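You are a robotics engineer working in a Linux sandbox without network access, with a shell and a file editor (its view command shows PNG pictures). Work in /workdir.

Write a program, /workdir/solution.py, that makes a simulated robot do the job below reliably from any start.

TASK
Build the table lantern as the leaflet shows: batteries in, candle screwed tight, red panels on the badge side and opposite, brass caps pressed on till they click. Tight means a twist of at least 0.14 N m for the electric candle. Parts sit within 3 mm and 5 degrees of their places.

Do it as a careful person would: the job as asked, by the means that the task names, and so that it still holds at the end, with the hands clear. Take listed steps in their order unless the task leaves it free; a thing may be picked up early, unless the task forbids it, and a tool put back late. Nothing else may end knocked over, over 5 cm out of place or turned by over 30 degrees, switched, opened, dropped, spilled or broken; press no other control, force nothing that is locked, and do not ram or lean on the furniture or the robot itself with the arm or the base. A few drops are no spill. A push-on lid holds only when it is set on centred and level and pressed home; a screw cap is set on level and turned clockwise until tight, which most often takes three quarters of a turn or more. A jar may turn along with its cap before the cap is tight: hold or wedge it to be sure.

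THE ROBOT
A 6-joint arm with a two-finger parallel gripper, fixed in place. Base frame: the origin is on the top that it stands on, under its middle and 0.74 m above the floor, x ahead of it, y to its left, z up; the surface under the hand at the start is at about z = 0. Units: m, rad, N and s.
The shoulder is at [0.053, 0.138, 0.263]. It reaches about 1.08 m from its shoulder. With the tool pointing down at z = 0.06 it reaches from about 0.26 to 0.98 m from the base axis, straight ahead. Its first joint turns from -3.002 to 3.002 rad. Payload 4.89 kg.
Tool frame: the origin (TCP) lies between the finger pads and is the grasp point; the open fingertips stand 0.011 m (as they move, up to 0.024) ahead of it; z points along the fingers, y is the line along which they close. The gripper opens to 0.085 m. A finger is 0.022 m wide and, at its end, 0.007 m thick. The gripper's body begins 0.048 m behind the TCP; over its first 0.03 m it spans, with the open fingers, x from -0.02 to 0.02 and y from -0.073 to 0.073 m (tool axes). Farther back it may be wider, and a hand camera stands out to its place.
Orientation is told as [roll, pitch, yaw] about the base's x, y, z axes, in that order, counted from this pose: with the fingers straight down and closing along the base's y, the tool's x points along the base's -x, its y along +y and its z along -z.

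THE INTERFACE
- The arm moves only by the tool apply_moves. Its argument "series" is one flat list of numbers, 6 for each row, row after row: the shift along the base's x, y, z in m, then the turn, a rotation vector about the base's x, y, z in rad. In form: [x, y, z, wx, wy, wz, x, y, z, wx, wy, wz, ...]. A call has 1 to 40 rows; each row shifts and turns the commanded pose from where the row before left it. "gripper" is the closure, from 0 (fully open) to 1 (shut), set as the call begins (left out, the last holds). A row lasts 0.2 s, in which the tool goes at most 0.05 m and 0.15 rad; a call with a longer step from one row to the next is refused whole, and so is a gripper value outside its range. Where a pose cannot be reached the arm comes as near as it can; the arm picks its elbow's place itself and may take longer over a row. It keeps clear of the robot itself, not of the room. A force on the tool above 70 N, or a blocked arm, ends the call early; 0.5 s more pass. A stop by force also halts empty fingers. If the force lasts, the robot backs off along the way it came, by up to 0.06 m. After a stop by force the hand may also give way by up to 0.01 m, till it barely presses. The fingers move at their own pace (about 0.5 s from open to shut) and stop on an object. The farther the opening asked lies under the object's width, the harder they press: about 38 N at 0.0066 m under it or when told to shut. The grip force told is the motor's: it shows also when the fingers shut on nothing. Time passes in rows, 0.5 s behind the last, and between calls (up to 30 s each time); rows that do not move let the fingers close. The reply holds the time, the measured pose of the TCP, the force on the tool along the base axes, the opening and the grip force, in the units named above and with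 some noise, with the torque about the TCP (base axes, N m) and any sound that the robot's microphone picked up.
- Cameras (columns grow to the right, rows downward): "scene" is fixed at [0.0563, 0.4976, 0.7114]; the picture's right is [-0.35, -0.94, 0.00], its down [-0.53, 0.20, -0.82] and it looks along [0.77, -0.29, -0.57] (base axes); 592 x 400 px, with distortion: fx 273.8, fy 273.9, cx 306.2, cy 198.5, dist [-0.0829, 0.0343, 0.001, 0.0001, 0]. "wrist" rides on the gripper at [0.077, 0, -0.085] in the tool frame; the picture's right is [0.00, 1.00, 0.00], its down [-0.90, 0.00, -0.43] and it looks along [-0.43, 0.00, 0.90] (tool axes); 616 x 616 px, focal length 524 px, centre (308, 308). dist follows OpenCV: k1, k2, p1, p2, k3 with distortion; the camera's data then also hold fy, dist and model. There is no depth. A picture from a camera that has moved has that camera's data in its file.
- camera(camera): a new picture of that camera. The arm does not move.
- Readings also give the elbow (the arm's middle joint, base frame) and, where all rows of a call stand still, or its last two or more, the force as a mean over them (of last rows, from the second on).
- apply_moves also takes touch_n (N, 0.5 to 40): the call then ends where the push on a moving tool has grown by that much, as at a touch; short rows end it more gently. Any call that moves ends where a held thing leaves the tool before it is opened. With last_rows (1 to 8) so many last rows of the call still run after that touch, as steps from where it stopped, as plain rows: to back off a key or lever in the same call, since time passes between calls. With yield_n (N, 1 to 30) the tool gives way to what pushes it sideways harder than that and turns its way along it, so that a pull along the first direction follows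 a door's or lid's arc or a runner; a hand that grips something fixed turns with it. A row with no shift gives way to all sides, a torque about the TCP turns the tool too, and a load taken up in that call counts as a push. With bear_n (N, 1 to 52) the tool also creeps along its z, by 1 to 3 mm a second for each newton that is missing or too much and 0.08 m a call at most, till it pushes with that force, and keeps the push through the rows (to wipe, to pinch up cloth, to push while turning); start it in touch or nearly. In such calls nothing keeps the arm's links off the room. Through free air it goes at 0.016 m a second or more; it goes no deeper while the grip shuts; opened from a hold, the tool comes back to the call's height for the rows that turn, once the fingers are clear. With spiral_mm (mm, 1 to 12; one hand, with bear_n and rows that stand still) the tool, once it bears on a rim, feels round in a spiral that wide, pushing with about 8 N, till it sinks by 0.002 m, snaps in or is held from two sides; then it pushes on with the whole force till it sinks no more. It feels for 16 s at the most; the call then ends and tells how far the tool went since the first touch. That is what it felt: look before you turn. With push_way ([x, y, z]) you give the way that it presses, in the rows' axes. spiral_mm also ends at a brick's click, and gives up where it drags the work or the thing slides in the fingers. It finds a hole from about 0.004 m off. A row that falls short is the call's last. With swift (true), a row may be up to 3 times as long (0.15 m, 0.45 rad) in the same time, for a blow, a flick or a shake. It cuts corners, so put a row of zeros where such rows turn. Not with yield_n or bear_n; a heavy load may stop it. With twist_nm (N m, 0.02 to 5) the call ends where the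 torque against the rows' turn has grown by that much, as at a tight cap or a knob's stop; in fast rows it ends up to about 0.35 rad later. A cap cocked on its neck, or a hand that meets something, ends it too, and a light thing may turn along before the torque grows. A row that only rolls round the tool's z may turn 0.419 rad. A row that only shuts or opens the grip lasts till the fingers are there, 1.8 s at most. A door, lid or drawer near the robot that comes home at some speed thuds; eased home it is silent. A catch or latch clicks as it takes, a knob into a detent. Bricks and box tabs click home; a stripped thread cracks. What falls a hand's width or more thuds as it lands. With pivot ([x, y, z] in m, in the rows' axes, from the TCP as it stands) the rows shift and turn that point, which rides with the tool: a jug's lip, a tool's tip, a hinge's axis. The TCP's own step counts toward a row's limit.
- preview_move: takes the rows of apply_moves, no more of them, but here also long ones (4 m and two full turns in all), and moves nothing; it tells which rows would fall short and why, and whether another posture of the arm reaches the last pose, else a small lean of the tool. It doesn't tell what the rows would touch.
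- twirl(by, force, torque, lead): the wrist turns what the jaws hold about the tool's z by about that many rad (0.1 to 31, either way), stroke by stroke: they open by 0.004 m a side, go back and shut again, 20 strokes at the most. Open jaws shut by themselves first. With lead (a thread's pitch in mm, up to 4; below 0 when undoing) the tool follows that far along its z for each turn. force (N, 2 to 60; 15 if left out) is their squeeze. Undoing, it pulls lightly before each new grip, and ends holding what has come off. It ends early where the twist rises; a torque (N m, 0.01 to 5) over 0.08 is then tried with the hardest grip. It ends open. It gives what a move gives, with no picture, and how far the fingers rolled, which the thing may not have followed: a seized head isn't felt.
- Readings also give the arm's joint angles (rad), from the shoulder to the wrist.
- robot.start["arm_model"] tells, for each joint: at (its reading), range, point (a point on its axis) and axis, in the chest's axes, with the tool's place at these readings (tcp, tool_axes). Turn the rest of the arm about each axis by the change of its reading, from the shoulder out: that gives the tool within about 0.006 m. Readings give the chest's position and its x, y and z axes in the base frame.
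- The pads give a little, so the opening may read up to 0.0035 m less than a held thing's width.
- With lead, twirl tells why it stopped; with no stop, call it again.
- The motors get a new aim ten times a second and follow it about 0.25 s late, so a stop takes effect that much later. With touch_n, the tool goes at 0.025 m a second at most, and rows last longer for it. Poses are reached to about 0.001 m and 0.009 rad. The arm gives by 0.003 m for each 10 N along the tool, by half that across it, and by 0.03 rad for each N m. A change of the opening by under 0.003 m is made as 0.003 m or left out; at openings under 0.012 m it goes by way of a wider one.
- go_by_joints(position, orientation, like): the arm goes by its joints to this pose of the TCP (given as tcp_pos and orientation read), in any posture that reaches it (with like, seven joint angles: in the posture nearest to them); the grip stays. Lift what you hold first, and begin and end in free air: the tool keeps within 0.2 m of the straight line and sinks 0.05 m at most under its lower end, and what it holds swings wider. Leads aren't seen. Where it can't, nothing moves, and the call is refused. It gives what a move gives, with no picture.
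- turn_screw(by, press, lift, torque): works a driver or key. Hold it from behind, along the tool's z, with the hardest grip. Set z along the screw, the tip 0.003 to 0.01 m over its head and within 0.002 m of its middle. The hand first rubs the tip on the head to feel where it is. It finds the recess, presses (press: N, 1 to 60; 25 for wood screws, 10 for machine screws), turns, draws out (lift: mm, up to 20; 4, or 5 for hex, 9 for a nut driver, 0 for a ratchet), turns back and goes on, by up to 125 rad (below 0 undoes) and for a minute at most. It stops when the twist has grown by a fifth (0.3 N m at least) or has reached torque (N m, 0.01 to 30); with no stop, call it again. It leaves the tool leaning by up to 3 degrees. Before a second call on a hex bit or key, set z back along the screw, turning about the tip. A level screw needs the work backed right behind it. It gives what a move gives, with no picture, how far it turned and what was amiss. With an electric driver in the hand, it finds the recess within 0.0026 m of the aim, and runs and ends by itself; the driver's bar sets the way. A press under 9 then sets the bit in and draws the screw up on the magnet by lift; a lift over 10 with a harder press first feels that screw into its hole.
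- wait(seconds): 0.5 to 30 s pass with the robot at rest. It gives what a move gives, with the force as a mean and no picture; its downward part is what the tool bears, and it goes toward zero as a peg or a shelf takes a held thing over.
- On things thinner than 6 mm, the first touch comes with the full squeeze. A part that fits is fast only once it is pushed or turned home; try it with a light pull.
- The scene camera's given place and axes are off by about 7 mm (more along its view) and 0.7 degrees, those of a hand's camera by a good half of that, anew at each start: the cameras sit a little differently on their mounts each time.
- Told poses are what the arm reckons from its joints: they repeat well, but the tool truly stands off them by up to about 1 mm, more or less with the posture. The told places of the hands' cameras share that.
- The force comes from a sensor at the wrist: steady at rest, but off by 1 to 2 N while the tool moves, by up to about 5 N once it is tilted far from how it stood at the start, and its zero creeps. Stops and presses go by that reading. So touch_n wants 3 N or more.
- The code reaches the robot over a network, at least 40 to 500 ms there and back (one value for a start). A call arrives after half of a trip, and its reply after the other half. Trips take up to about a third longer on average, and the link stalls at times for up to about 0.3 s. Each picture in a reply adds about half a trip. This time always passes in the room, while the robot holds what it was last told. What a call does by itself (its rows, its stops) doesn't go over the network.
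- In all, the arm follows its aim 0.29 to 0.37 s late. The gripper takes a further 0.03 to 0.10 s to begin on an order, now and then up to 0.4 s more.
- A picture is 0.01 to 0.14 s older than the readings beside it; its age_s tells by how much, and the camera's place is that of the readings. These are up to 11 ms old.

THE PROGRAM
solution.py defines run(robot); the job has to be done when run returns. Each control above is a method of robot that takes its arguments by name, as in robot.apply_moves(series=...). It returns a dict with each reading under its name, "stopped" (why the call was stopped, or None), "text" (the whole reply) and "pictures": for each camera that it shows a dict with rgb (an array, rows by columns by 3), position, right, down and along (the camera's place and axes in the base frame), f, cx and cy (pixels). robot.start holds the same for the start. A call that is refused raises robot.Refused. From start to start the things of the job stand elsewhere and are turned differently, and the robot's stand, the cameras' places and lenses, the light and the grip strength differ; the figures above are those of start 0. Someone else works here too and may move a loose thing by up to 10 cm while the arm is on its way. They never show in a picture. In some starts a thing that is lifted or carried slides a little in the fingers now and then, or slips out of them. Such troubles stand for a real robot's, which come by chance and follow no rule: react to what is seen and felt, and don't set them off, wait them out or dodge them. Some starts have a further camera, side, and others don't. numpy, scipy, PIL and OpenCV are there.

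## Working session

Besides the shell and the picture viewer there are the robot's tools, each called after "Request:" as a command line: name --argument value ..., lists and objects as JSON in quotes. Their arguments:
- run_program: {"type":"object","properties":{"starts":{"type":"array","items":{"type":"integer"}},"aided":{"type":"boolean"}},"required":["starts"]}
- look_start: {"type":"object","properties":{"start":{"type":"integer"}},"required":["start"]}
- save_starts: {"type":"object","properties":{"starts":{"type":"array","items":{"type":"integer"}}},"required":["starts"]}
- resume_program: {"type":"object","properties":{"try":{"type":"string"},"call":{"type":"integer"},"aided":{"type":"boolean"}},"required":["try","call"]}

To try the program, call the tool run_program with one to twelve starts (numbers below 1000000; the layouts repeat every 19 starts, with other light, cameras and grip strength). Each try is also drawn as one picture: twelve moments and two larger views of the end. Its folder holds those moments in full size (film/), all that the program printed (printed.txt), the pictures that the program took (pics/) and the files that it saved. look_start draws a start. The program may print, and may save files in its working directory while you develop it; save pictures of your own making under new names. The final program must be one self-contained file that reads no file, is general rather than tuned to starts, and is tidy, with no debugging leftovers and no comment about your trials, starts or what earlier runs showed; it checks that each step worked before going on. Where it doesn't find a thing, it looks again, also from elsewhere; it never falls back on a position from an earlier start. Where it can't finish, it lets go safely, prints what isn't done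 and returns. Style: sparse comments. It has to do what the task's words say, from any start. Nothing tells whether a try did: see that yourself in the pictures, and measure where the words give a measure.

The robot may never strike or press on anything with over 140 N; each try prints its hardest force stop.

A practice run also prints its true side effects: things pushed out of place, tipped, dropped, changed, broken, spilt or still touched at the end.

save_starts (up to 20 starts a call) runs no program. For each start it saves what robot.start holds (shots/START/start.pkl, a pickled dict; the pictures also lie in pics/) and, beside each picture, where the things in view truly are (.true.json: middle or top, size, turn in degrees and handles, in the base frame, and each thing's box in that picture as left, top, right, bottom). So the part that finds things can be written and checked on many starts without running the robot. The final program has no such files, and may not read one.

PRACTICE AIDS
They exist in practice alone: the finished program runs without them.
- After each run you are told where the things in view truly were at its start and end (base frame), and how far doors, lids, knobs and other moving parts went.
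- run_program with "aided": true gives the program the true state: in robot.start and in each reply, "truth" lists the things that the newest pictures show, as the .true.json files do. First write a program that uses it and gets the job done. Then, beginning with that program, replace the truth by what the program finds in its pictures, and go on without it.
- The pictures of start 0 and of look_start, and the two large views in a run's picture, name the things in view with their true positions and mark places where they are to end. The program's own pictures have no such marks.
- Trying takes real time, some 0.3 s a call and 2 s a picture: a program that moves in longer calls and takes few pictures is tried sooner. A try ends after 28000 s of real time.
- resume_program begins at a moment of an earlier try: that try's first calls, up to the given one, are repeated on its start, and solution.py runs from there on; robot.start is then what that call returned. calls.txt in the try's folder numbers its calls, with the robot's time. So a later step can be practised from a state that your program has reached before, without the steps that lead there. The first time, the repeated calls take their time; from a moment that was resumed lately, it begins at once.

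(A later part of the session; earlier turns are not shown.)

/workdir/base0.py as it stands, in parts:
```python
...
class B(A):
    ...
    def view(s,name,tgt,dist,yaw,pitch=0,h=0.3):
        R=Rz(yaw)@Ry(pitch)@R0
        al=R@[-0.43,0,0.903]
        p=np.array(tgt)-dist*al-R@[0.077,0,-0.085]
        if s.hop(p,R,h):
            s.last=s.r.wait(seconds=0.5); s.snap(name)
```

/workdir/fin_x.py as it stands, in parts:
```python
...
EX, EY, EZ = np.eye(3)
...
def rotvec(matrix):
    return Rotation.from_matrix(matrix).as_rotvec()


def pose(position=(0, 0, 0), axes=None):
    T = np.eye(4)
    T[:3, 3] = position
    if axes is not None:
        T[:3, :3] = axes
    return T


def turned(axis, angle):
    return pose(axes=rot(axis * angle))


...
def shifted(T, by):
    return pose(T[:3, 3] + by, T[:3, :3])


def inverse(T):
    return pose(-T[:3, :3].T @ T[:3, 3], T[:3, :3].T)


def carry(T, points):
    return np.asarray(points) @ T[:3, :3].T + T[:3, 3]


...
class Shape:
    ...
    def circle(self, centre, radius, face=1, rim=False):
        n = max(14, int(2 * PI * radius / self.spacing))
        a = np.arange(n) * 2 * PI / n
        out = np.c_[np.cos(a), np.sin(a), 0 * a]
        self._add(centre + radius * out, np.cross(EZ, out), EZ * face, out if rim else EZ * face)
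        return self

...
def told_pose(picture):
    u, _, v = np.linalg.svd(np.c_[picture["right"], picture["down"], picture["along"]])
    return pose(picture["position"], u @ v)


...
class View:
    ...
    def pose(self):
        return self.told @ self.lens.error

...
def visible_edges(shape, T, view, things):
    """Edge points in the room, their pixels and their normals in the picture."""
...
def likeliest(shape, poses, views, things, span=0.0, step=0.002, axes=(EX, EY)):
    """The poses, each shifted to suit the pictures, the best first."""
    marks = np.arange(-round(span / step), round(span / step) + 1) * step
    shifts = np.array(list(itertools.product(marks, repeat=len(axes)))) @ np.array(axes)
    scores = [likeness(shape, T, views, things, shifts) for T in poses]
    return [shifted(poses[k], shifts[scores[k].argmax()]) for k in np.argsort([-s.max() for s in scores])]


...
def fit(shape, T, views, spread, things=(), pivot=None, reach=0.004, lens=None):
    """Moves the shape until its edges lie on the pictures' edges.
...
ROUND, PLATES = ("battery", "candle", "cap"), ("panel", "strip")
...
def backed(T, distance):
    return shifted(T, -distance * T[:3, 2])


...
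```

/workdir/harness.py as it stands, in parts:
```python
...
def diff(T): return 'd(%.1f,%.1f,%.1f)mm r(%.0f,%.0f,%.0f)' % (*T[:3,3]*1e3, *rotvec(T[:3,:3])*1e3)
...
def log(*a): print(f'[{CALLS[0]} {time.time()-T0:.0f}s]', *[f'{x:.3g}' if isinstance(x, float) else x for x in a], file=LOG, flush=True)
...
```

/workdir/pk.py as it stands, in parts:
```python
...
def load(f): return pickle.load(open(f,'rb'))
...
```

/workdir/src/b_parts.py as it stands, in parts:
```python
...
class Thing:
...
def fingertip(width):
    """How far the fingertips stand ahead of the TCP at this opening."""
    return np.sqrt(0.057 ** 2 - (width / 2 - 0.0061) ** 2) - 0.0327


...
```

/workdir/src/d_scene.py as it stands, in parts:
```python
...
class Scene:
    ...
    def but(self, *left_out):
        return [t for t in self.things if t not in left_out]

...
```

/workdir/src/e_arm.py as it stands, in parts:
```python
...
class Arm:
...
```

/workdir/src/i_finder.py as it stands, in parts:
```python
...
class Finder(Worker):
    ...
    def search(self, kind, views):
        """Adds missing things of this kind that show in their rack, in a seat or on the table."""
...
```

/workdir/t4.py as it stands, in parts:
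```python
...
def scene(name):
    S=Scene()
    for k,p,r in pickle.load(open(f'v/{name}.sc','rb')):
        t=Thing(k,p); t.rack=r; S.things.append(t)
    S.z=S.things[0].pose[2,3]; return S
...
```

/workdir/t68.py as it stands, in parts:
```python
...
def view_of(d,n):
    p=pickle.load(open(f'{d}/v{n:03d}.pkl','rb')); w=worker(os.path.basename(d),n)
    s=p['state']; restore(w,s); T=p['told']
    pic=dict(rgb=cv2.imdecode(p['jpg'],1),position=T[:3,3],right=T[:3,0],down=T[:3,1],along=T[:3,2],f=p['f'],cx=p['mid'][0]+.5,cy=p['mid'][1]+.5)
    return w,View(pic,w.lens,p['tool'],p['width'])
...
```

View /workdir/v/a.png

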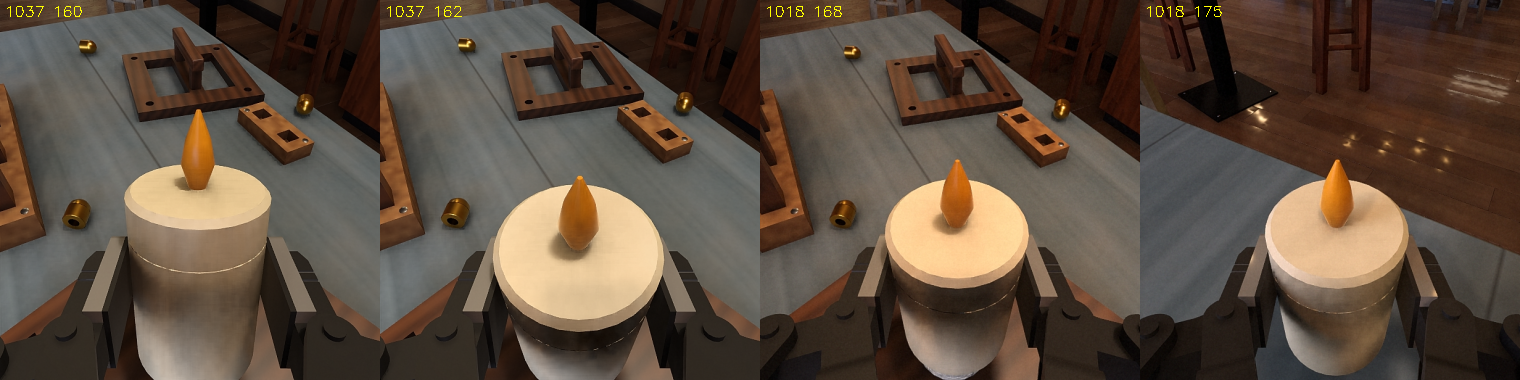

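```bash
cd /workdir && cat insp3.py; cat build.py; cat src/e_arm.py
```

```text
def run(robot):
    tr = robot.camera(camera='wrist')['truth'] + robot.camera(camera='scene')['truth']
    print({(tuple(t['centre']), t['tilt']) for t in tr if 'candle' in t['name']})
"""build.py [final | script.py [run_dir call]]"""
import glob,sys,pickle,re
s=''.join(open(f).read() for f in sorted(glob.glob('/workdir/src/[a-y]_*.py')))
a=sys.argv[1:]
if not a or a[0]=='final':
    s=''.join(l for l in s.splitlines(True) if not l.rstrip().endswith('# DEV'))
else:
    s+='\n\n'+open('/workdir/harness.py').read()
    if len(a)>1:
        d=glob.glob(f'/workdir/runs/{a[1]}*')[0]; n=int(a[2])
        f=glob.glob(f'{d}/st{n:03d}.pkl'); st=pickle.load(open(f[0],'rb')) if f else pickle.load(open(f'{d}/v{n:03d}.pkl','rb'))['state']
        s+=f'\nSTATE={st!r}\nCALLS[0]={n}\n'
    else: s+='\nSTATE=None\n'
    s+=open(a[0]).read()
open('/workdir/solution.py','w').write(s)


# ---------------------------------------------------------------- the arm

SHOULDER, MAST = np.array([0.06, 0.0, 0.263]), np.array([-0.082, -0.204])
UPPER_ARM, FOREARM, WRIST, SIDESTEP, HAND = 0.425, 0.392, 0.1, 0.134, 0.242
JOINT_LOW = np.array([-2.4, -1.0, 0.22, -1.0, 0.45, -2.98])
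JOINT_HIGH = np.array([2.0, 1.8, 2.72, 4.6, 2.6, 2.98])
LEEWAY, OPEN = 0.2, 0.085
NO_LOAD = np.zeros((0, 3))


class Trouble(Exception):
    """A step did not go as planned."""


class Blocked(Trouble):
    """The arm cannot get to where it should."""


def joints_for(T, leeway=0.0):
    """The joint angles for a tool pose with the elbow up, or None."""
    z = T[:3, 2]
    hub = T[:3, 3] - HAND * z - SHOULDER
    swing = heading(hub) - np.arcsin(min(SIDESTEP / np.hypot(hub[0], hub[1]), 1))
    ahead, left = np.array([np.cos(swing), np.sin(swing), 0]), np.array([-np.sin(swing), np.cos(swing), 0])
    pitch = np.arctan2(-z @ ahead, -z[2])
    link = np.cos(pitch) * ahead - np.sin(pitch) * EZ
    out, up = (hub - WRIST * link) @ ahead, (hub - WRIST * link)[2]
    cosine = (out ** 2 + up ** 2 - UPPER_ARM ** 2 - FOREARM ** 2) / (2 * UPPER_ARM * FOREARM)
    if abs(cosine) > 1:
        return None
    elbow = np.arccos(cosine)
    lift = np.arctan2(out, up) - np.arctan2(FOREARM * np.sin(elbow), UPPER_ARM + FOREARM * cosine)
    roll = np.arctan2(link @ T[:3, 1], -link @ T[:3, 0])
    q = np.array([swing, lift, elbow, lift + elbow - pitch, np.arccos(np.clip(z @ left, -1, 1)), roll])
    return q if np.all((JOINT_LOW - leeway < q) & (q < JOINT_HIGH + leeway)) else None


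def skeleton(q):
    """The arm's left direction, its elbow, wrist and hub, and the tool pose."""
    ahead, left = np.array([np.cos(q[0]), np.sin(q[0]), 0]), np.array([-np.sin(q[0]), np.cos(q[0]), 0])
    pitch = q[1] + q[2] - q[3]
    elbow = SHOULDER + UPPER_ARM * (np.sin(q[1]) * ahead + np.cos(q[1]) * EZ)
    wrist = elbow + FOREARM * (np.sin(q[1] + q[2]) * ahead + np.cos(q[1] + q[2]) * EZ)
    hub = wrist + SIDESTEP * left + WRIST * (np.cos(pitch) * ahead - np.sin(pitch) * EZ)
    axes = rot(EZ * q[0]) @ rot(EY * pitch) @ rot(EX * (PI / 2 - q[4])) @ DOWN @ rot(EZ * q[5])
    return left, elbow, wrist, hub, pose(hub + HAND * axes[:, 2], axes)


def tool_at(q):
    return skeleton(q)[-1]


def beads(a, b, radius, count):
    return np.c_[a + np.linspace(0, 1, count)[:, None] * (b - a), np.full(count, radius)]


def packed(low, high):
    """Balls that fill a box given in mm."""
    low, high = np.minimum(low, high) * MM, np.maximum(low, high) * MM
    r = min(high - low) / 2
    grid = [np.linspace(a + r, b - r, 1 + int(np.ceil((b - a - 2 * r) / (1.4 * r) - 0.01))) for a, b in zip(low, high)]
    return np.array([(*p, r) for p in itertools.product(*grid)] + [(*p, 0) for p in itertools.product(*zip(low, high))])


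@functools.cache
def hand_balls(width):
    """The hand at an opening given in mm, as balls in the tool's frame."""
    tip, half = fingertip(width * MM) / MM, width / 2
    boxes = [((-20, -65 - width / 10, -85), (20, 65 + width / 10, -58)), ((-20, -40, -70), (20, 40, -48)),
             ((-58, -18, -128), (-35, 18, -92)), ((40, -16, -135), (101, 16, -88))]
    for s in (-1, 1):
        boxes += [((-11, s * half, tip - 38), (11, s * (half + 7), tip)),
                  ((-12, s * (half + 3), tip - 45), (12, s * (half + 13), tip - 12)),
                  ((-17, s * (half + 2), tip - 60), (17, s * (half + 31), tip - 42)),
                  ((-19, s * half, -70), (19, s * (53 + 0.24 * width), tip - 58))]
    return np.concatenate([packed(*box) for box in boxes] + [beads(-0.11 * EZ, -0.15 * EZ, 0.042, 3)])


def body_balls(q, width, load):
    """The arm, the hand and the points that it carries, or None where the robot would meet itself."""
    left, elbow, wrist, hub, T = skeleton(q)
    side, onward, z = wrist + SIDESTEP * left, (wrist - elbow) / FOREARM, T[:3, 2]
    hand = np.concatenate([hand_balls(round(width / MM)), np.c_[load, np.zeros(len(load))]])
    hand = np.c_[carry(T, hand[:, :3]), hand[:, 3]]
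    limbs = np.concatenate([beads(SHOULDER - 0.12 * EZ, SHOULDER, 0.08, 3),
                            beads(SHOULDER + 0.14 * left, elbow + 0.14 * left, 0.07, 13),
                            beads(elbow + 0.15 * left, elbow + 0.01 * left, 0.068, 5),
                            beads(elbow + 0.007 * left, wrist + 0.007 * left, 0.046, 17)])
    if np.min(cdist(hand[:, :3], limbs[:, :3]) - hand[:, 3:] - limbs[:, 3]) < 0.011:
        return None
    if np.min(np.linalg.norm(limbs[:, :2] - MAST, axis=1) - limbs[:, 3]) < 0.062 or cdist([wrist], limbs[:3, :3]).min() < 0.168:
        return None
    knuckles = [(*(SHOULDER + 0.14 * left), 0.076), (*(wrist - 0.05 * onward), 0.054), (*wrist, 0.063),
                (*(wrist + 0.018 * left + 0.008 * onward), 0.063)]
    return np.concatenate([hand, limbs, knuckles, beads(wrist - 0.02 * left, side, 0.047, 5),
                           beads(side + 0.2 * (side - hub), hub, 0.045, 4), beads(hub - 0.02 * z, hub + 0.07 * z, 0.045, 3)])


def shoulder_gap(thing, swing=-1.3):
    """How near the shoulder comes to a thing as the arm swings from the left to this angle."""
    swings = np.linspace(1.0, swing, 60)
    path = SHOULDER + 0.14 * np.c_[-np.sin(swings), np.cos(swings), 0 * swings]
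    return thing.shape.distance(carry(inverse(thing.pose), path)).min() - 0.076


def joint_line(a, b):
    """Tool poses, a row apart, that take the joints straight from a to b."""
    steps = max(1, int(np.ceil(np.abs(b - a).max() / 0.14)))
    while True:
        poses = [tool_at(a + (b - a) * t) for t in np.linspace(0, 1, steps + 1)]
        most = np.max([np.divide(apart(*pair), (0.046, 0.14)) for pair in zip(poses, poses[1:])])
        if most <= 1:
            return poses[1:]
        steps = int(steps * most) + 1


def straight(A, B, stride=0.04):
    return between(A, B, max(1, int(np.ceil(np.max(np.divide(apart(A, B), (stride, min(0.14, 8 * stride))))))))


class Space:
    """Tells where the arm may go among some things, with a given opening and load."""

    def __init__(self, things, floor, width=OPEN, load=NO_LOAD, slack=0.0):
        self.things = [(t.shape, inverse(t.pose), t.centre) for t in things]
        self.floor, self.width, self.load, self.slack = floor, width, load, slack

    def gaps(self, postures):
        """The clearance at each posture, or -1 all through if any cannot be taken."""
        balls = []
        for q in postures:
            balls.append(None if q is None else body_balls(q, self.width, self.load))
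            if balls[-1] is None:
                return np.full(len(postures), -1.0)
        centres, radii = np.array(balls)[..., :3], np.array(balls)[..., 3]
        heights = centres[..., 2] - radii - self.floor
        gaps = np.minimum(np.minimum(5 * heights, heights + 0.005), 0.04)
        for shape, back, middle in self.things:
            close = np.sum((centres - middle) ** 2, axis=-1) < (radii + shape.radius + 0.05) ** 2
            if close.any():
                gaps[close] = np.minimum(gaps[close], shape.distance(carry(back, centres[close])) - radii[close])
        return gaps.min(1) + self.slack

    def gap(self, *poses):
        """The least clearance on straight lines through these tool poses."""
        way = list(poses[:1]) + [T for pair in zip(poses, poses[1:]) for T in straight(*pair, 0.015)]
        postures = [joints_for(T) for T in way]
        least = self.gaps(postures).min()
        return -1.0 if least > -1 and np.abs(np.diff(postures, axis=0)).max(initial=0) > 0.5 else least

    def open_between(self, a, b, room, first=1.0, last=1.0):
        """Whether the joints can go straight with this much room, or less near a tight end."""
        length = np.abs(b - a) @ (0.8, 0.8, 0.55, 0.35, 0.35, 0.1)
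        t = np.linspace(0, 1, int(length / 0.02) + 4)
        first, last = (0.6 * min(gap, 3 * gap - 0.001) for gap in (first, last))
        need = np.minimum(np.minimum(first + 8 * room * length * t, last + 8 * room * length * (1 - t)), room)
        return all(np.all(self.gaps(a + (b - a) * t[k::4, None]) > need[k::4]) for k in (2, 0, 1, 3))

    def route(self, A, B):
        """Postures that lead from one tool pose to the other, straight or up and over, or None."""
        a, b = joints_for(A, LEEWAY), joints_for(B, LEEWAY / 3)
        if a is None or b is None:
            return None
        first, last = self.gaps([a, b])
        for room in (0.025, 0.012, 0.005):
            if self.open_between(a, b, room, first, last):
                return [a, b]
            leaving, coming = [], []
            for height, righted in itertools.product(self.floor + np.arange(0.16, 0.56, 0.065), (False, True)):
                for T, q, gap, found, others in ((A, a, first, leaving, coming), (B, b, last, coming, leaving)):
                    via = raised(T, height, righted)
                    if via is None or any(np.abs(via - v).max() < 0.03 for v in found):
                        continue
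                    if self.open_between(q, via, room, gap):
                        found.append(via)
                        for other in others[:-3:-1]:
                            if self.open_between(via, other, room):
                                return [a, via, other, b] if found is leaving else [a, other, via, b]
        return None

    def way_out(self, T):
        """Postures that wind from a hemmed-in pose up into open air, found by a random tree, or None."""
        chance, ways = np.random.default_rng(0), [(T, [joints_for(T, LEEWAY)])]
        for _ in range(1500 if joints_for(T, LEEWAY) is not None else 0):
            A, way = ways[min(int(chance.exponential(0.2 * len(ways))), len(ways) - 1)]
            gap = self.gaps(way[-1:])[0]
            if A[2, 3] > self.floor + 0.36 and gap > 0.025:
                return way
            B = pose(A[:3, 3] + 0.01 * (EZ - A[:3, 2]) + chance.normal(0, 0.015, 3), rot(chance.normal(0, 0.08, 3)) @ A[:3, :3])
            q = joints_for(B)
            if q is not None and self.open_between(way[-1], q, 0.006, gap):
                direct = len(way) > 1 and self.open_between(way[-2], q, 0.006, self.gaps(way[-2:-1])[0])
                ways.append((B, (way[:-1] if direct else way) + [q]))
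                ways.sort(key=lambda w: -w[0][2, 3])
        return None

    def winding_route(self, A, B):
        out, home = self.way_out(A), self.way_out(B)
        across = out and home and self.route(tool_at(out[-1]), tool_at(home[-1]))
        return across and out[:-1] + across + home[-2::-1]


def raised(T, height, righted):
    """A posture with the tool over this pose, drawn in or out as far as the reach needs."""
    axes = T[:3, :3]
    if righted:
        axes = rot(unit(np.cross(axes[:, 2], -EZ)) * np.arccos(np.clip(-axes[2, 2], -1, 1))) @ axes
    for scale in (1, 0.97, 0.94, 0.9, 0.85, 0.78, 0.7, 1.15, 1.4):
        q = joints_for(pose((*T[:2, 3] * scale, max(height, T[2, 3])), axes))
        if q is not None:
            return q
    return None


class Arm:
    def __init__(self, robot):
        self.robot, self.reading = robot, robot.start
        self.aim, self.doubt = self.tool, np.full(6, 0.3)
        self.clicked = self.leant = False

    @property
    def tool(self):
        return pose(self.reading["tcp_pos"], Rotation.from_euler("xyz", self.reading["orientation"]).as_matrix() @ DOWN)

    @property
    def width(self):
        return float(np.clip(self.reading["width"], 0, OPEN))

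    @property
    def force(self):
        return np.array(self.reading["contact_force"])

    @property
    def twist(self):
        return self.reading["torque"][2]

    def heed_reply(self):
        """Notes what the last reply tells. Returns why the move counts as cut short, if it does."""
        text = self.reading["text"]
        self.clicked |= "snap" in text or "click" in text
        if "leant on" in text and not self.leant:
            self.leant = True
            return "the arm touched something"
        return "a pose is out of reach" if "out of reach" in text else self.reading["stopped"]

    def follow(self, poses, **options):
        """Sends one row for each pose. Returns why the robot stopped, if it did."""
        for first in range(0, len(poses), 40):
            way = [self.aim] + poses[first:first + 40]
            rows = [(*(B[:3, 3] - A[:3, 3]), *rotvec(B[:3, :3] @ A[:3, :3].T)) for A, B in zip(way, way[1:])]
            self.reading = self.robot.apply_moves(series=[float(v) for row in rows for v in row], **options)
            self.aim, stopped, tool = way[-1], self.heed_reply(), self.tool
            if stopped and "row's line" in stopped:
                passed = [T for pair in zip(way, way[1:]) for T in [pair[0]] + straight(*pair, 0.0002)]
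                self.aim = min(passed, key=lambda T: np.hypot(*np.multiply(apart(T, tool), (1, 0.05))))
                self.doubt += 50 * unit(np.multiply(rows[-1], (1, 1, 1, 0.05, 0.05, 0.05))) ** 2
            elif stopped or "bear_n" in options or "yield_n" in options:
                self.lose_track()
            if stopped:
                return stopped
        return None

    def through(self, *stations, **options):
        """Goes straight from station to station, each a pose and the stride to reach it with."""
        poses = [self.aim]
        for T, stride in stations:
            poses += straight(poses[-1], T, stride)
        return self.follow(poses[1:], **options)

    def line(self, T, stride=0.04, **options):
        return self.through((T, stride), **options)

    def shift(self, by, stride=0.04, **options):
        return self.line(shifted(self.aim, by), stride, **options)

    def fly(self, poses, **options):
        """A move through free air, at whose end the reckoned aim is checked against the reading."""
        stopped = self.follow(poses + poses[-1:], **options)
        if stopped:
            raise Trouble(stopped)
        tool, gain = self.tool, self.doubt / (self.doubt + 1)
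        self.aim = pose(self.aim[:3, 3] + gain[:3] * (tool - self.aim)[:3, 3],
                        rot(gain[3:] * rotvec(tool[:3, :3] @ self.aim[:3, :3].T)) @ self.aim[:3, :3])
        self.doubt = gain + 0.08
        if apart(tool, self.aim)[0] > 0.003:
            self.lose_track()

    def lose_track(self):
        self.aim, self.doubt = self.tool, np.full(6, 50.0)

    def grip(self, width):
        self.follow([self.aim] * 2, gripper=float(np.clip(1 - width / OPEN, 0, 1)))
```

```bash
cd /workdir && cat > insp3.py <<'E'
def run(robot):
    arm = Arm(robot)
    print(robot.start['text'][:600])
    tr = robot.camera(camera='wrist')['truth']
    for t in tr:
        if 'candle' in t['name']: print(t, 'in tool', np.round(carry(inverse(arm.tool), t['centre']) * 1e3, 1))
E
python3 build.py insp3.py
```

```text
(no output)
```

Request:
resume_program --try "083_start1037" --call 132 --aided true

```text
start 1037: the program ran to its end; ended at 295 s after 1 calls; force stops 0; side effects: an candle is still touched; picture: runs/085_start1037/film.png
truly, at the start (base frame, m): lantern base middle [0.668, -0.306, 0.048], turned -162.0 degrees; lantern battery middle [0.81, -0.438, 0.045], turned 70.0 degrees; lantern battery middle [0.753, -0.154, 0.045], turned -74.0 degrees; grooved post middle [0.59, -0.148, 0.122], turned 90.0 degrees; grooved post middle [0.59, -0.092, 0.122], turned 180.0 degrees; grooved post middle [0.59, -0.038, 0.122], turned 90.0 degrees; grooved post middle [0.59, 0.017, 0.122], turned 0.0 degrees; red paper panel middle [0.63, -0.665, 0.08], turned 180.0 degrees; lattice strip middle [0.795, -0.663, 0.043], turned 180.0 degrees; blue paper panel middle [0.63, -0.61, 0.08], turned -180.0 degrees; lattice strip middle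 [0.795, -0.608, 0.043], turned 180.0 degrees; red paper panel middle [0.63, -0.555, 0.08], turned 180.0 degrees; lattice strip middle [0.795, -0.553, 0.043], turned 180.0 degrees; blue paper panel middle [0.63, -0.495, 0.08], turned -180.0 degrees; lattice strip middle [0.795, -0.498, 0.043], turned 180.0 degrees; lantern top frame middle [0.815, -0.006, 0.045], turned 78.0 degrees
truly, at the end (base frame, m): lantern base middle [0.668, -0.306, 0.048], turned -162.0 degrees; lantern battery middle [0.676, -0.303, 0.08], turned -91.0 degrees; lantern battery middle [0.66, -0.308, 0.08], turned 124.0 degrees; grooved post middle [0.59, -0.148, 0.122], turned 90.0 degrees; grooved post middle [0.59, -0.092, 0.122], turned 180.0 degrees; grooved post middle [0.59, -0.038, 0.122], turned 90.0 degrees; grooved post middle [0.59, 0.017, 0.122], turned 0.0 degrees; red paper panel middle [0.63, -0.665, 0.08], turned 180.0 degrees; lattice strip middle [0.795, -0.663, 0.043], turned 180.0 degrees; blue paper panel middle [0.63, -0.61, 0.08], turned -180.0 degrees; lattice strip middle [0.795, -0.608, 0.043], turned 180.0 degrees; red paper panel middle [0.63, -0.555, 0.08], turned 180.0 degrees; lattice strip middle [0.795, -0.553, 0.043], turned 180.0 degrees; blue paper panel middle [0.63, -0.495, 0.08], turned -180.0 degrees; lattice strip middle [0.795, -0.498, 0.043], turned 180.0 degrees; lantern top frame middle [0.815, -0.006, 0.045], turned 78.0 degrees
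time_s: 294.5
tcp_pos: [0.8461, -0.2512, 0.0813]
orientation: [-0.002, -0.368, -2.721]
contact_force: [0.9, -0.9, -1.0]
torque: [0.03, 0.14, -0.07]
width: 0.048
grasp_force: 4.7
joint angles: [-0.394, 1.229, 0.0, 0.531, 1.499, 1.834, 2.361]
elbow: [0.4319, -0.1481, 0.4059]
joints allow a turn about the tool's z of: [0.698, -5.411]
chest position: [0.0, -0.0, 0.263]
chest axes: [[1.0, 0.0, 0.0], [0.0, 1.0, 0.0], [0.0, 0.0, 1.0]]
```

```bash
cd /workdir && cat wk.py harness.py; cat > t71.py <<'E'
"""pitch search on held round parts"""
from t68 import *
from multiprocessing import Pool
def holds():
    for d in sorted(glob.glob('runs/0[5-8]*')):
        if not os.path.exists(d+'/log.txt'): continue
        kind=None
        for l in open(d+'/log.txt'):
            m=re.search(r'TAKE (\w+)',l)
            if m: kind=m[1]
            if '  hold ' in l and kind in ROUND:
                n=int(l[1:].split()[0])
                if os.path.exists(f'{d}/v{n:03d}.pkl'): yield d,n,kind
def test(w,view):
    part,tool,others=w.held,view.tool,w.scene.but(w.held)
    part.pose=tool@w.hold
    pads = backed(tool, 0.01 - fingertip(w.held_width))
    found = fit(part.shape, part.pose, [view], (0.001, 0.0005, 0.0003, 0.004, 0.02, 0.004), others, pads, 0.002)
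    steps=55
    swung = [shifted(pads @ turned(EY, 0.02 * k) @ inverse(pads) @ part.pose, -0.008 * EZ) for k in range(-steps, steps + 1)]
    slid = max((fit(part.shape, T, [view], (0.001, 0.0005, 0.001, 0.004, 0.02, 0.004), others, pads, 0.002)
                for T in likeliest(part.shape, swung, [view], others, 0.012, 0.001, [EZ])[:4]), key=lambda f: f.support)
    D=inverse(pads)@slid.pose@inverse(found.pose)@pads
    return found.score,found.count,slid.score,slid.count,slid.support-found.support,D[0,3]*1e3,D[2,3]*1e3,rotvec(D[:3,:3])[1]
def one(a):
    d,n,kind=a
    try:
        w,v=view_of(d,n); return (d[5:],n,w.held.kind)+test(w,v)
    except Exception as e: return None
if __name__=='__main__':
    H=list(holds()); print(len(H))
    with Pool(os.cpu_count()) as p: R=[r for r in p.map(one,H) if r]
    pickle.dump(R,open('r71.pkl','wb'))
    for k in ROUND:
        r=[x for x in R if x[2]==k]; print(k,len(r),'score pct',np.percentile([x[3] for x in r],[0,5,25,50,100]).round(2))
        for x in r:
            if x[7]>0.5: print('  ',x[0],x[1],' '.join(f'{v:.2f}' for v in x[3:]))
E
nproc; time python3 t71.py
```

```text
from sv import *
import re
_h=open('harness.py').read()
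exec(_h[_h.index('def restore'):]); exec(_h[_h.index('def diff'):_h.index('T0 =')])
class FakeRobot:
    class Refused(Exception): pass
def worker(run,n):
    d=glob.glob(f'/workdir/runs/{run}*')[0]; f=glob.glob(f'{d}/st{n:03d}.pkl')
    s=pickle.load(open(f[0],'rb')) if f else pickle.load(open(f'{d}/v{n:03d}.pkl','rb'))['state']
    l=[l for l in open(d+'/raw.txt') if int(l.split()[0])<=n][-1]
    A=np.array(s['aim']); r=FakeRobot(); r.start=dict(tcp_pos=A[:3,3],orientation=Rotation.from_matrix(A[:3,:3]@DOWN).as_euler('xyz'),width=float(re.search(r' w ([-\d.]+)',l)[1]),contact_force=[0,0,0])
    w=Builder(r); restore(w,s); return w
def nearest(w,T,width=None,k=3):
    sp=w.space(); b=body_balls(joints_for(T),width or sp.width,sp.load); out=[]
    for t in w.scene.but(w.held):
        g=t.shape.distance(carry(inverse(t.pose),b[:,:3]))-b[:,3]; i=g.argmin(); out.append((round(g[i]*1e3,1),t.kind,int(i-len(b)),b[i].round(3)))
    return sorted(out,key=lambda o:o[0])[:k]
# ---- development harness
import pickle, time, base64, zlib, traceback
np.set_printoptions(suppress=True, linewidth=200, precision=2)
CALLS = [0]
VERBOSE = [False]
def desc(T): return f'({T[0,3]*1e3:.1f},{T[1,3]*1e3:.1f},{T[2,3]*1e3:.1f}) yaw {np.degrees(heading(T[:3,0] if abs(T[2,2])>.7 else T[:3,2])):.1f} tilt {np.degrees(np.arccos(np.clip(T[2,2],-1,1))):.1f}'
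def diff(T): return 'd(%.1f,%.1f,%.1f)mm r(%.0f,%.0f,%.0f)' % (*T[:3,3]*1e3, *rotvec(T[:3,:3])*1e3)
T0 = time.time()
def log(*a): print(f'[{CALLS[0]} {time.time()-T0:.0f}s]', *[f'{x:.3g}' if isinstance(x, float) else x for x in a], file=LOG, flush=True)
LOG = open('log.txt', 'w')
RAW = open('raw.txt', 'w')
class Counted:
    def __init__(s, robot): s._r = robot; s.start = robot.start; s.Refused = robot.Refused; s.truth = None
    def __getattr__(s, name):
        def call(**k):
            r = getattr(s._r, name)(**k); CALLS[0] += 1
            s.truth = r.get('truth', s.truth)
            if 'tcp_pos' in r:
                ser = np.array(k.get('series', [0]*6)).reshape(-1, 6)
                print(CALLS[0], name[:5], len(ser), ser.sum(0)*1e3, {a: b for a, b in k.items() if a != 'series'}, 't', r['time_s'], np.array(r['tcp_pos'])*1e3, r['orientation'], 'F', r['contact_force'], 'M', r['torque'], 'w', r['width'], r['grasp_force'], r['stopped'], '|', ' '.join(l for l in r['text'].split('\n') if not l.startswith(('time_s', 'tcp_pos', 'orientation', 'contact_force', 'torque', 'width', 'grasp_force', 'joint angles', 'elbow', 'chest'))), file=RAW, flush=True)
            return r
        return call
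_snap = Worker.snap
def snap(self):
    v = _snap(self); v.call = CALLS[0]
    pickle.dump(dict(jpg=cv2.imencode('.jpg', v.rgb, [1, 98, cv2.IMWRITE_JPEG_SAMPLING_FACTOR, cv2.IMWRITE_JPEG_SAMPLING_FACTOR_444])[1], told=v.told, tool=v.tool, width=self.arm.width, f=v.focal, mid=v.middle, state=state(self), truth=self.arm.robot.truth), open('v%03d.pkl' % CALLS[0], 'wb'))
    tr = self.arm.robot.truth
    if tr and self.held:
        tr = tr['things'] if isinstance(tr, dict) else tr
        c = [t for t in tr if self.held.kind in t['name'] and 'rack' not in t['name'] and 'holder' not in t['name'] and 'centre' in t]
        if c:
            t = min(c, key=lambda t: np.linalg.norm(self.held.centre - t['centre'])); d = (t['centre'] - self.held.centre) * 1e3
            log('  true' if np.linalg.norm(d) < 2.2 else '  TRUE', d.round(1), 'tilt', t['tilt'])
    return v
Worker.snap = snap
def state(w):
    th = w.scene.things
    L = lambda v: v.tolist() if isinstance(v, (np.ndarray, np.generic)) else SEATS.index(v) if isinstance(v, Seat) else v
    return dict(err=w.lens.error.tolist(), cast=w.lens.cast.tolist(), z=float(w.scene.z), outline=L(w.scene.table.outline), aim=w.arm.aim.tolist(), held=th.index(w.held) if w.held in th else None, hold=None if w.hold is None else w.hold.tolist(),
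        things=[{k: L(v) for k, v in t.__dict__.items() if k != 'shape'} for t in th], extra={k: L(v) for k, v in w.__dict__.items() if isinstance(v, (bool, int, float, str, np.ndarray)) and k != 'hold'},
        chores=[c.__name__ for c in w.chores], due={k: L(v) for k, v in w.leaflet_due.items()}, last_seen={k: L(v) for k, v in w.last_seen.items()})
def save(w):
    pickle.dump(state(w), open('st%03d.pkl' % CALLS[0], 'wb'))
def restore(w, s):
    w.lens.error, w.lens.cast, w.scene.table.z, w.arm.aim = np.array(s['err']), np.array(s['cast'], np.float32), s['z'], np.array(s['aim'])
    w.scene.things = []; A = lambda d: {k: np.array(v) if isinstance(v, list) else v for k, v in d.items()}
    for d in s['things']:
        t = Thing(d['kind'], None); t.__dict__.update(A(d)); w.scene.things.append(t)
        if t.seat is not None: t.seat = SEATS[t.seat]
    w.base = (w.scene.all('base') or [None])[0]; w.held = None if s['held'] is None else w.scene.things[s['held']]; w.hold = None if s['hold'] is None else np.array(s['hold'])
    if s.get('outline'): w.scene.table.outline = cv2.boxPoints(cv2.minAreaRect(np.array(s['outline'], np.float32)))
    elif w.scene.all('post rack'):
        P = w.scene.all('post rack')[0].pose; P = level(*P[:3, 3], wrap(heading(P[:3, 1]), PI))
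        w.scene.table.outline = carry(P, [(-.27, -.75, 0), (.31, -.75, 0), (.31, .33, 0), (-.27, .33, 0)])[:, :2].astype(np.float32)
    w.__dict__.update(A(s.get('extra', {}))); w.chores = [getattr(w, c) for c in s['chores']]; w.last_seen = A(s['last_seen']); w.leaflet_due = A(s.get('due', {}))
2
249
battery 73 score pct [0.31 0.47 0.61 0.64 0.75]
   052_start172 135 0.59 109.00 0.64 109.00 0.51 -0.75 1.14 -0.01
   058_start190 121 0.37 101.00 0.57 96.00 1.96 -1.72 6.39 -0.04
   058_start190 124 0.32 82.00 0.47 79.00 1.38 -1.72 7.05 0.11
   058_start190 126 0.31 88.00 0.57 82.00 2.38 -1.66 6.42 -0.00
   058_start190 128 0.38 83.00 0.57 86.00 1.75 -1.83 6.84 0.04
candle 46 score pct [0.41 0.44 0.51 0.56 0.93]
   052_start173 151 0.51 124.00 0.60 122.00 1.00 -1.06 -0.36 0.02
   052_start174 154 0.58 91.00 0.68 99.00 1.12 -0.06 0.83 -0.00
   053_start177 166 0.86 48.00 0.94 48.00 0.60 -0.69 -1.31 -0.05
   053_start179 177 0.59 48.00 0.91 48.00 2.25 0.80 -2.36 -0.03
   053_start180 133 0.52 48.00 0.91 48.00 2.70 1.65 -2.81 0.03
   053_start181 150 0.87 48.00 0.95 48.00 0.51 -0.75 -1.28 -0.05
   054_start183 154 0.41 111.00 0.52 111.00 1.22 0.11 -0.45 -0.05
   054_start186 132 0.46 120.00 0.59 106.00 1.26 1.37 0.12 0.13
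   054_start187 136 0.53 112.00 0.63 106.00 0.97 0.57 -1.17 0.02
   054_start188 140 0.83 48.00 0.92 48.00 0.63 -0.44 -1.17 -0.04
   055_start189 155 0.66 48.00 0.91 48.00 1.76 -0.53 -1.99 -0.06
   055_start192 138 0.52 125.00 0.57 125.00 0.57 -1.15 1.67 -0.02
   055_start203 126 0.50 48.00 0.93 48.00 2.98 1.72 -2.89 0.03
   084_start1018 141 0.42 128.00 0.56 129.00 1.60 -0.76 1.80 -0.03
   084_start1018 147 0.44 129.00 0.61 128.00 2.01 -2.09 1.80 -0.01
   084_start1018 171 0.52 126.00 0.59 130.00 0.86 0.82 -0.25 -0.05
cap 130 score pct [0.35 0.51 0.6  0.63 0.77]
   051_start155 396 0.50 45.00 0.97 16.00 1.35 -2.45 1.00 0.68
   051_start155 420 0.62 48.00 0.96 17.00 0.54 -10.96 3.87 0.44
   051_start155 445 0.55 35.00 0.96 20.00 1.49 -9.95 3.53 0.42
   052_start172 441 0.47 31.00 0.68 18.00 0.64 -2.31 1.98 0.52
   052_start172 497 0.46 31.00 0.76 20.00 1.19 -2.89 2.21 0.52
   052_start173 443 0.62 43.00 0.96 17.00 0.62 -1.15 0.31 0.65
   052_start173 465 0.59 46.00 0.95 17.00 0.71 -0.20 -0.03 0.67
   052_start174 391 0.68 36.00 0.96 18.00 0.53 -1.20 0.53 0.81
   052_start175 454 0.62 41.00 0.91 17.00 0.50 -11.47 7.65 0.27
   052_start175 511 0.64 31.00 0.93 16.00 0.63 -9.43 5.78 0.28
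   053_start177 526 0.57 31.00 0.99 16.00 1.22 -2.62 1.78 0.46
   053_start177 560 0.57 34.00 0.91 16.00 0.86 -0.39 -0.17 0.49
   053_start177 596 0.56 52.00 0.96 17.00 0.88 -0.24 -1.20 1.03
   053_start177 608 0.59 34.00 0.98 16.00 1.05 -1.45 1.27 0.50
   053_start178 431 0.60 32.00 0.98 16.00 1.02 -0.96 0.81 0.45
   053_start179 506 0.61 33.00 0.98 16.00 0.95 -0.52 -0.04 0.50
   053_start180 382 0.56 34.00 0.88 17.00 0.88 -1.60 0.42 0.69
   053_start181 379 0.65 33.00 0.98 16.00 0.71 -1.80 1.32 0.70
   053_start181 459 0.65 31.00 0.97 16.00 0.76 -1.90 1.24 0.46
   053_start182 380 0.55 52.00 0.89 17.00 0.66 -0.75 -0.39 1.02
   054_start184 374 0.57 47.00 0.95 14.00 0.63 -11.09 4.76 0.46
   054_start184 414 0.65 32.00 0.98 16.00 0.77 -2.42 1.74 0.45
   054_start185 438 0.61 41.00 0.97 16.00 0.68 -2.84 1.03 0.67
   054_start185 468 0.62 43.00 0.98 19.00 0.89 -2.58 1.71 0.54
   054_start185 494 0.62 47.00 0.95 17.00 0.52 -2.17 0.16 0.68
   055_start189 78 0.61 46.00 0.90 21.00 0.62 -0.50 -1.46 0.72
   055_start189 449 0.51 32.00 0.95 16.00 1.44 -1.65 1.25 0.46
   055_start189 522 0.59 43.00 0.95 18.00 0.85 -9.66 6.06 0.26
   055_start191 439 0.60 40.00 0.93 17.00 0.69 -12.22 8.19 0.27
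   055_start192 384 0.55 34.00 0.97 16.00 1.19 -10.31 4.34 0.46
   055_start192 430 0.55 43.00 0.97 16.00 1.06 -2.31 1.64 0.51
   055_start202 412 0.62 58.00 0.71 56.00 0.62 -0.68 0.86 0.03
   055_start202 424 0.63 30.00 0.98 18.00 1.08 -2.94 2.23 0.50
real	0m25.778s
user	0m48.047s
sys	0m1.819s
```

```bash
cd /workdir && cat > t72.py <<'E'
from t71 import *
def both(w,view,steps=55):
    part,tool,others=w.held,view.tool,w.scene.but(w.held)
    part.pose=tool@w.hold
    pads = backed(tool, 0.01 - fingertip(w.held_width))
    found = fit(part.shape, part.pose, [view], (0.001, 0.0005, 0.0003, 0.004, 0.02, 0.004), others, pads, 0.002)
    swung = [shifted(pads @ turned(EY, 0.02 * k) @ inverse(pads) @ part.pose, -0.008 * EZ) for k in range(-steps, steps + 1)]
    slid = max((fit(part.shape, T, [view], (0.001, 0.0005, 0.001, 0.004, 0.02, 0.004), others, pads, 0.002)
                for T in likeliest(part.shape, swung, [view], others, 0.012, 0.001, [EZ])[:4]), key=lambda f: f.support)
    return found,slid,pads
def one(a):
    d,n,kind=a
    if kind=='cap': return
    w,v=view_of(d,n); tr=pickle.load(open(f'{d}/v{n:03d}.pkl','rb'))['truth'] or []
    if not w.held: return
    tr=tr['things'] if isinstance(tr,dict) else tr
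    f,s,_=both(w,v)
    c=[t for t in tr if w.held.kind in t['name'] and 'centre' in t]
    if not c: return
    t=min(c,key=lambda t:np.linalg.norm(w.held.centre-t['centre']))
    e=lambda T:(Thing(kind,T).centre-t['centre'])*1e3
    tl=lambda T:np.degrees(np.arccos(T[2,2]))
    if np.linalg.norm(e(f.pose))>20 or s.support<f.support+.5: return
    return f"{d[5:]} {n} {kind} truth tilt {t['tilt']} | prior {e(w.held.pose).round(1)} {tl(w.held.pose):.1f} | found {e(f.pose).round(1)} {tl(f.pose):.1f} {f.score:.2f}/{f.count} | slid {e(s.pose).round(1)} {tl(s.pose):.1f} {s.score:.2f} {s.support-f.support:.2f}"
if __name__=='__main__':
    with Pool(2) as p:
        for r in p.map(one,list(holds())):
            if r: print(r)
E
python3 t72.py
```

```text
052_start172 135 battery truth tilt 90 | prior [0.1 0.2 0.4] 89.9 | found [-0.2 -0.   0.2] 89.6 0.59/109 | slid [-0.6 -0.7 -0.8] 90.5 0.64 0.51
054_start187 136 candle truth tilt 0 | prior [-0.1  0.4  1.2] 0.4 | found [0.2 0.3 0. ] 0.3 0.53/112 | slid [ 0.  -0.4  1.1] 1.0 0.63 0.97
058_start190 121 battery truth tilt 0 | prior [0.1 0.5 5.8] 0.4 | found [-0.8 -1.1  5.7] 2.4 0.37/101 | slid [ 0.6  0.6 -0.7] 0.3 0.57 1.96
058_start190 124 battery truth tilt 0 | prior [0.3 1.1 5.5] 0.4 | found [-0.1 -0.4  5.4] 0.5 0.32/82 | slid [-0.1 -0.3 -1.5] 6.9 0.47 1.38
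058_start190 126 battery truth tilt 1 | prior [0.7 0.2 5.4] 0.6 | found [ 0.1 -1.   5.3] 0.7 0.31/88 | slid [ 0.9  0.5 -1.1] 0.7 0.57 2.38
058_start190 128 battery truth tilt 1 | prior [0.5 0.6 5.4] 0.4 | found [-0.7  0.2  5.3] 0.3 0.38/83 | slid [ 0.3  0.9 -1.5] 2.6 0.57 1.75
```

```bash
cd /workdir && cat > t73.py <<'E'
from t72 import *
def bad():
    w,v=view_of('runs/084_start1037',137)
    f='runs/083_start1037/pics/160_wrist'; j=json.load(open(f+'.json')); j['rgb']=cv2.imread(f+'.png')[...,::-1]
    tool=told_pose(j)@inverse(v.told)@v.tool
    return w,View(j,w.lens,tool,.048)
ims=[]
for w,v in [bad()]+[view_of('runs/'+d,n) for d,n in (('053_start180',133),('055_start189',155),('054_start186',132),('084_start1018',147),('084_start1018',171))]:
    f,s,pads=both(w,v)
    print(diff(inverse(pads)@f.pose@inverse(w.held.pose)@pads),round(f.score,2),f.count,'|',diff(inverse(pads)@s.pose@inverse(w.held.pose)@pads),round(s.score,2),s.count)
    im=np.ascontiguousarray(v.rgb[...,::-1])
    for T,c in((f.pose,(0,0,255)),(s.pose,(0,255,0))):
        for u in visible_edges(w.held.shape,T,v,[])[1]: cv2.circle(im,tuple(np.round(u).astype(int)),1,c,-1)
    ims.append(im[140:,70:546])
cv2.imwrite('v/a.png',np.vstack([np.hstack(ims[:3]),np.hstack(ims[3:])]))
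E
python3 t73.py; for r in 053_start180 055_start189 054_start186 055_start203; do grep -A12 "TAKE candle" runs/$r/log.txt | grep -E "hold|lower|spiral|push|SETB" | cut -c1-120; echo; done
```

```text
d(0.1,0.0,-0.1)mm r(0,-4,-0) 0.05 115 | d(4.0,-0.4,-1.8)mm r(0,-1107,-1) 0.22 58
d(0.5,-0.1,0.1)mm r(-0,-12,-0) 0.52 48 | d(2.2,-0.3,-2.7)mm r(-0,17,-0) 0.91 48
d(2.9,-0.4,-1.0)mm r(-1,65,-0) 0.66 48 | d(2.4,-0.2,-2.8)mm r(-0,4,-0) 0.91 48
d(-2.1,-0.3,0.0)mm r(1,-36,1) 0.46 120 | d(-0.7,-0.3,0.4)mm r(-2,91,-3) 0.59 106
d(1.3,0.4,0.4)mm r(-0,-26,-1) 0.44 129 | d(-0.7,0.2,2.2)mm r(-2,-38,-6) 0.61 128
d(0.0,-0.1,0.6)mm r(1,16,0) 0.52 126 | d(0.8,-0.0,0.3)mm r(3,-34,0) 0.59 130
[133 455s]   hold d(0.5,-0.1,0.1)mm r(-0,-12,-0) 0.521 48
[134 458s]   lower d(0.2,-1.0,11.3)mm r(5,-1,4) [2.1 3.4 0. ]
[135 464s]   spiral d(-0.5,-0.5,-2.4)mm r(-6,-3,2) [ 2.   3.5 -0.1]

[155 510s]   hold d(2.9,-0.4,-1.0)mm r(-0,65,-0) 0.66 48
[157 512s]   hold d(0.5,0.5,-0.3)mm r(1,14,1) 0.835 48
[158 514s]   lower d(-0.4,-0.4,16.7)mm r(-1,5,1) [-1.5 -0.6  1.3]
[159 533s]   spiral d(-4.8,0.1,2.4)mm r(19,-15,-30) [-3.  -0.9  0.4]

[132 476s]   hold d(-2.2,-0.3,0.1)mm r(1,-37,1) 0.463 120
[133 480s]   lower d(-0.5,0.0,1.6)mm r(-0,-0,1) [-1.   3.2 -1.9]

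[126 424s]   hold d(0.6,-0.0,0.0)mm r(-0,-6,0) 0.504 48
[127 426s]   lower d(0.1,0.5,2.6)mm r(1,-0,0) [ 0.2  1.7 -1.5]
```

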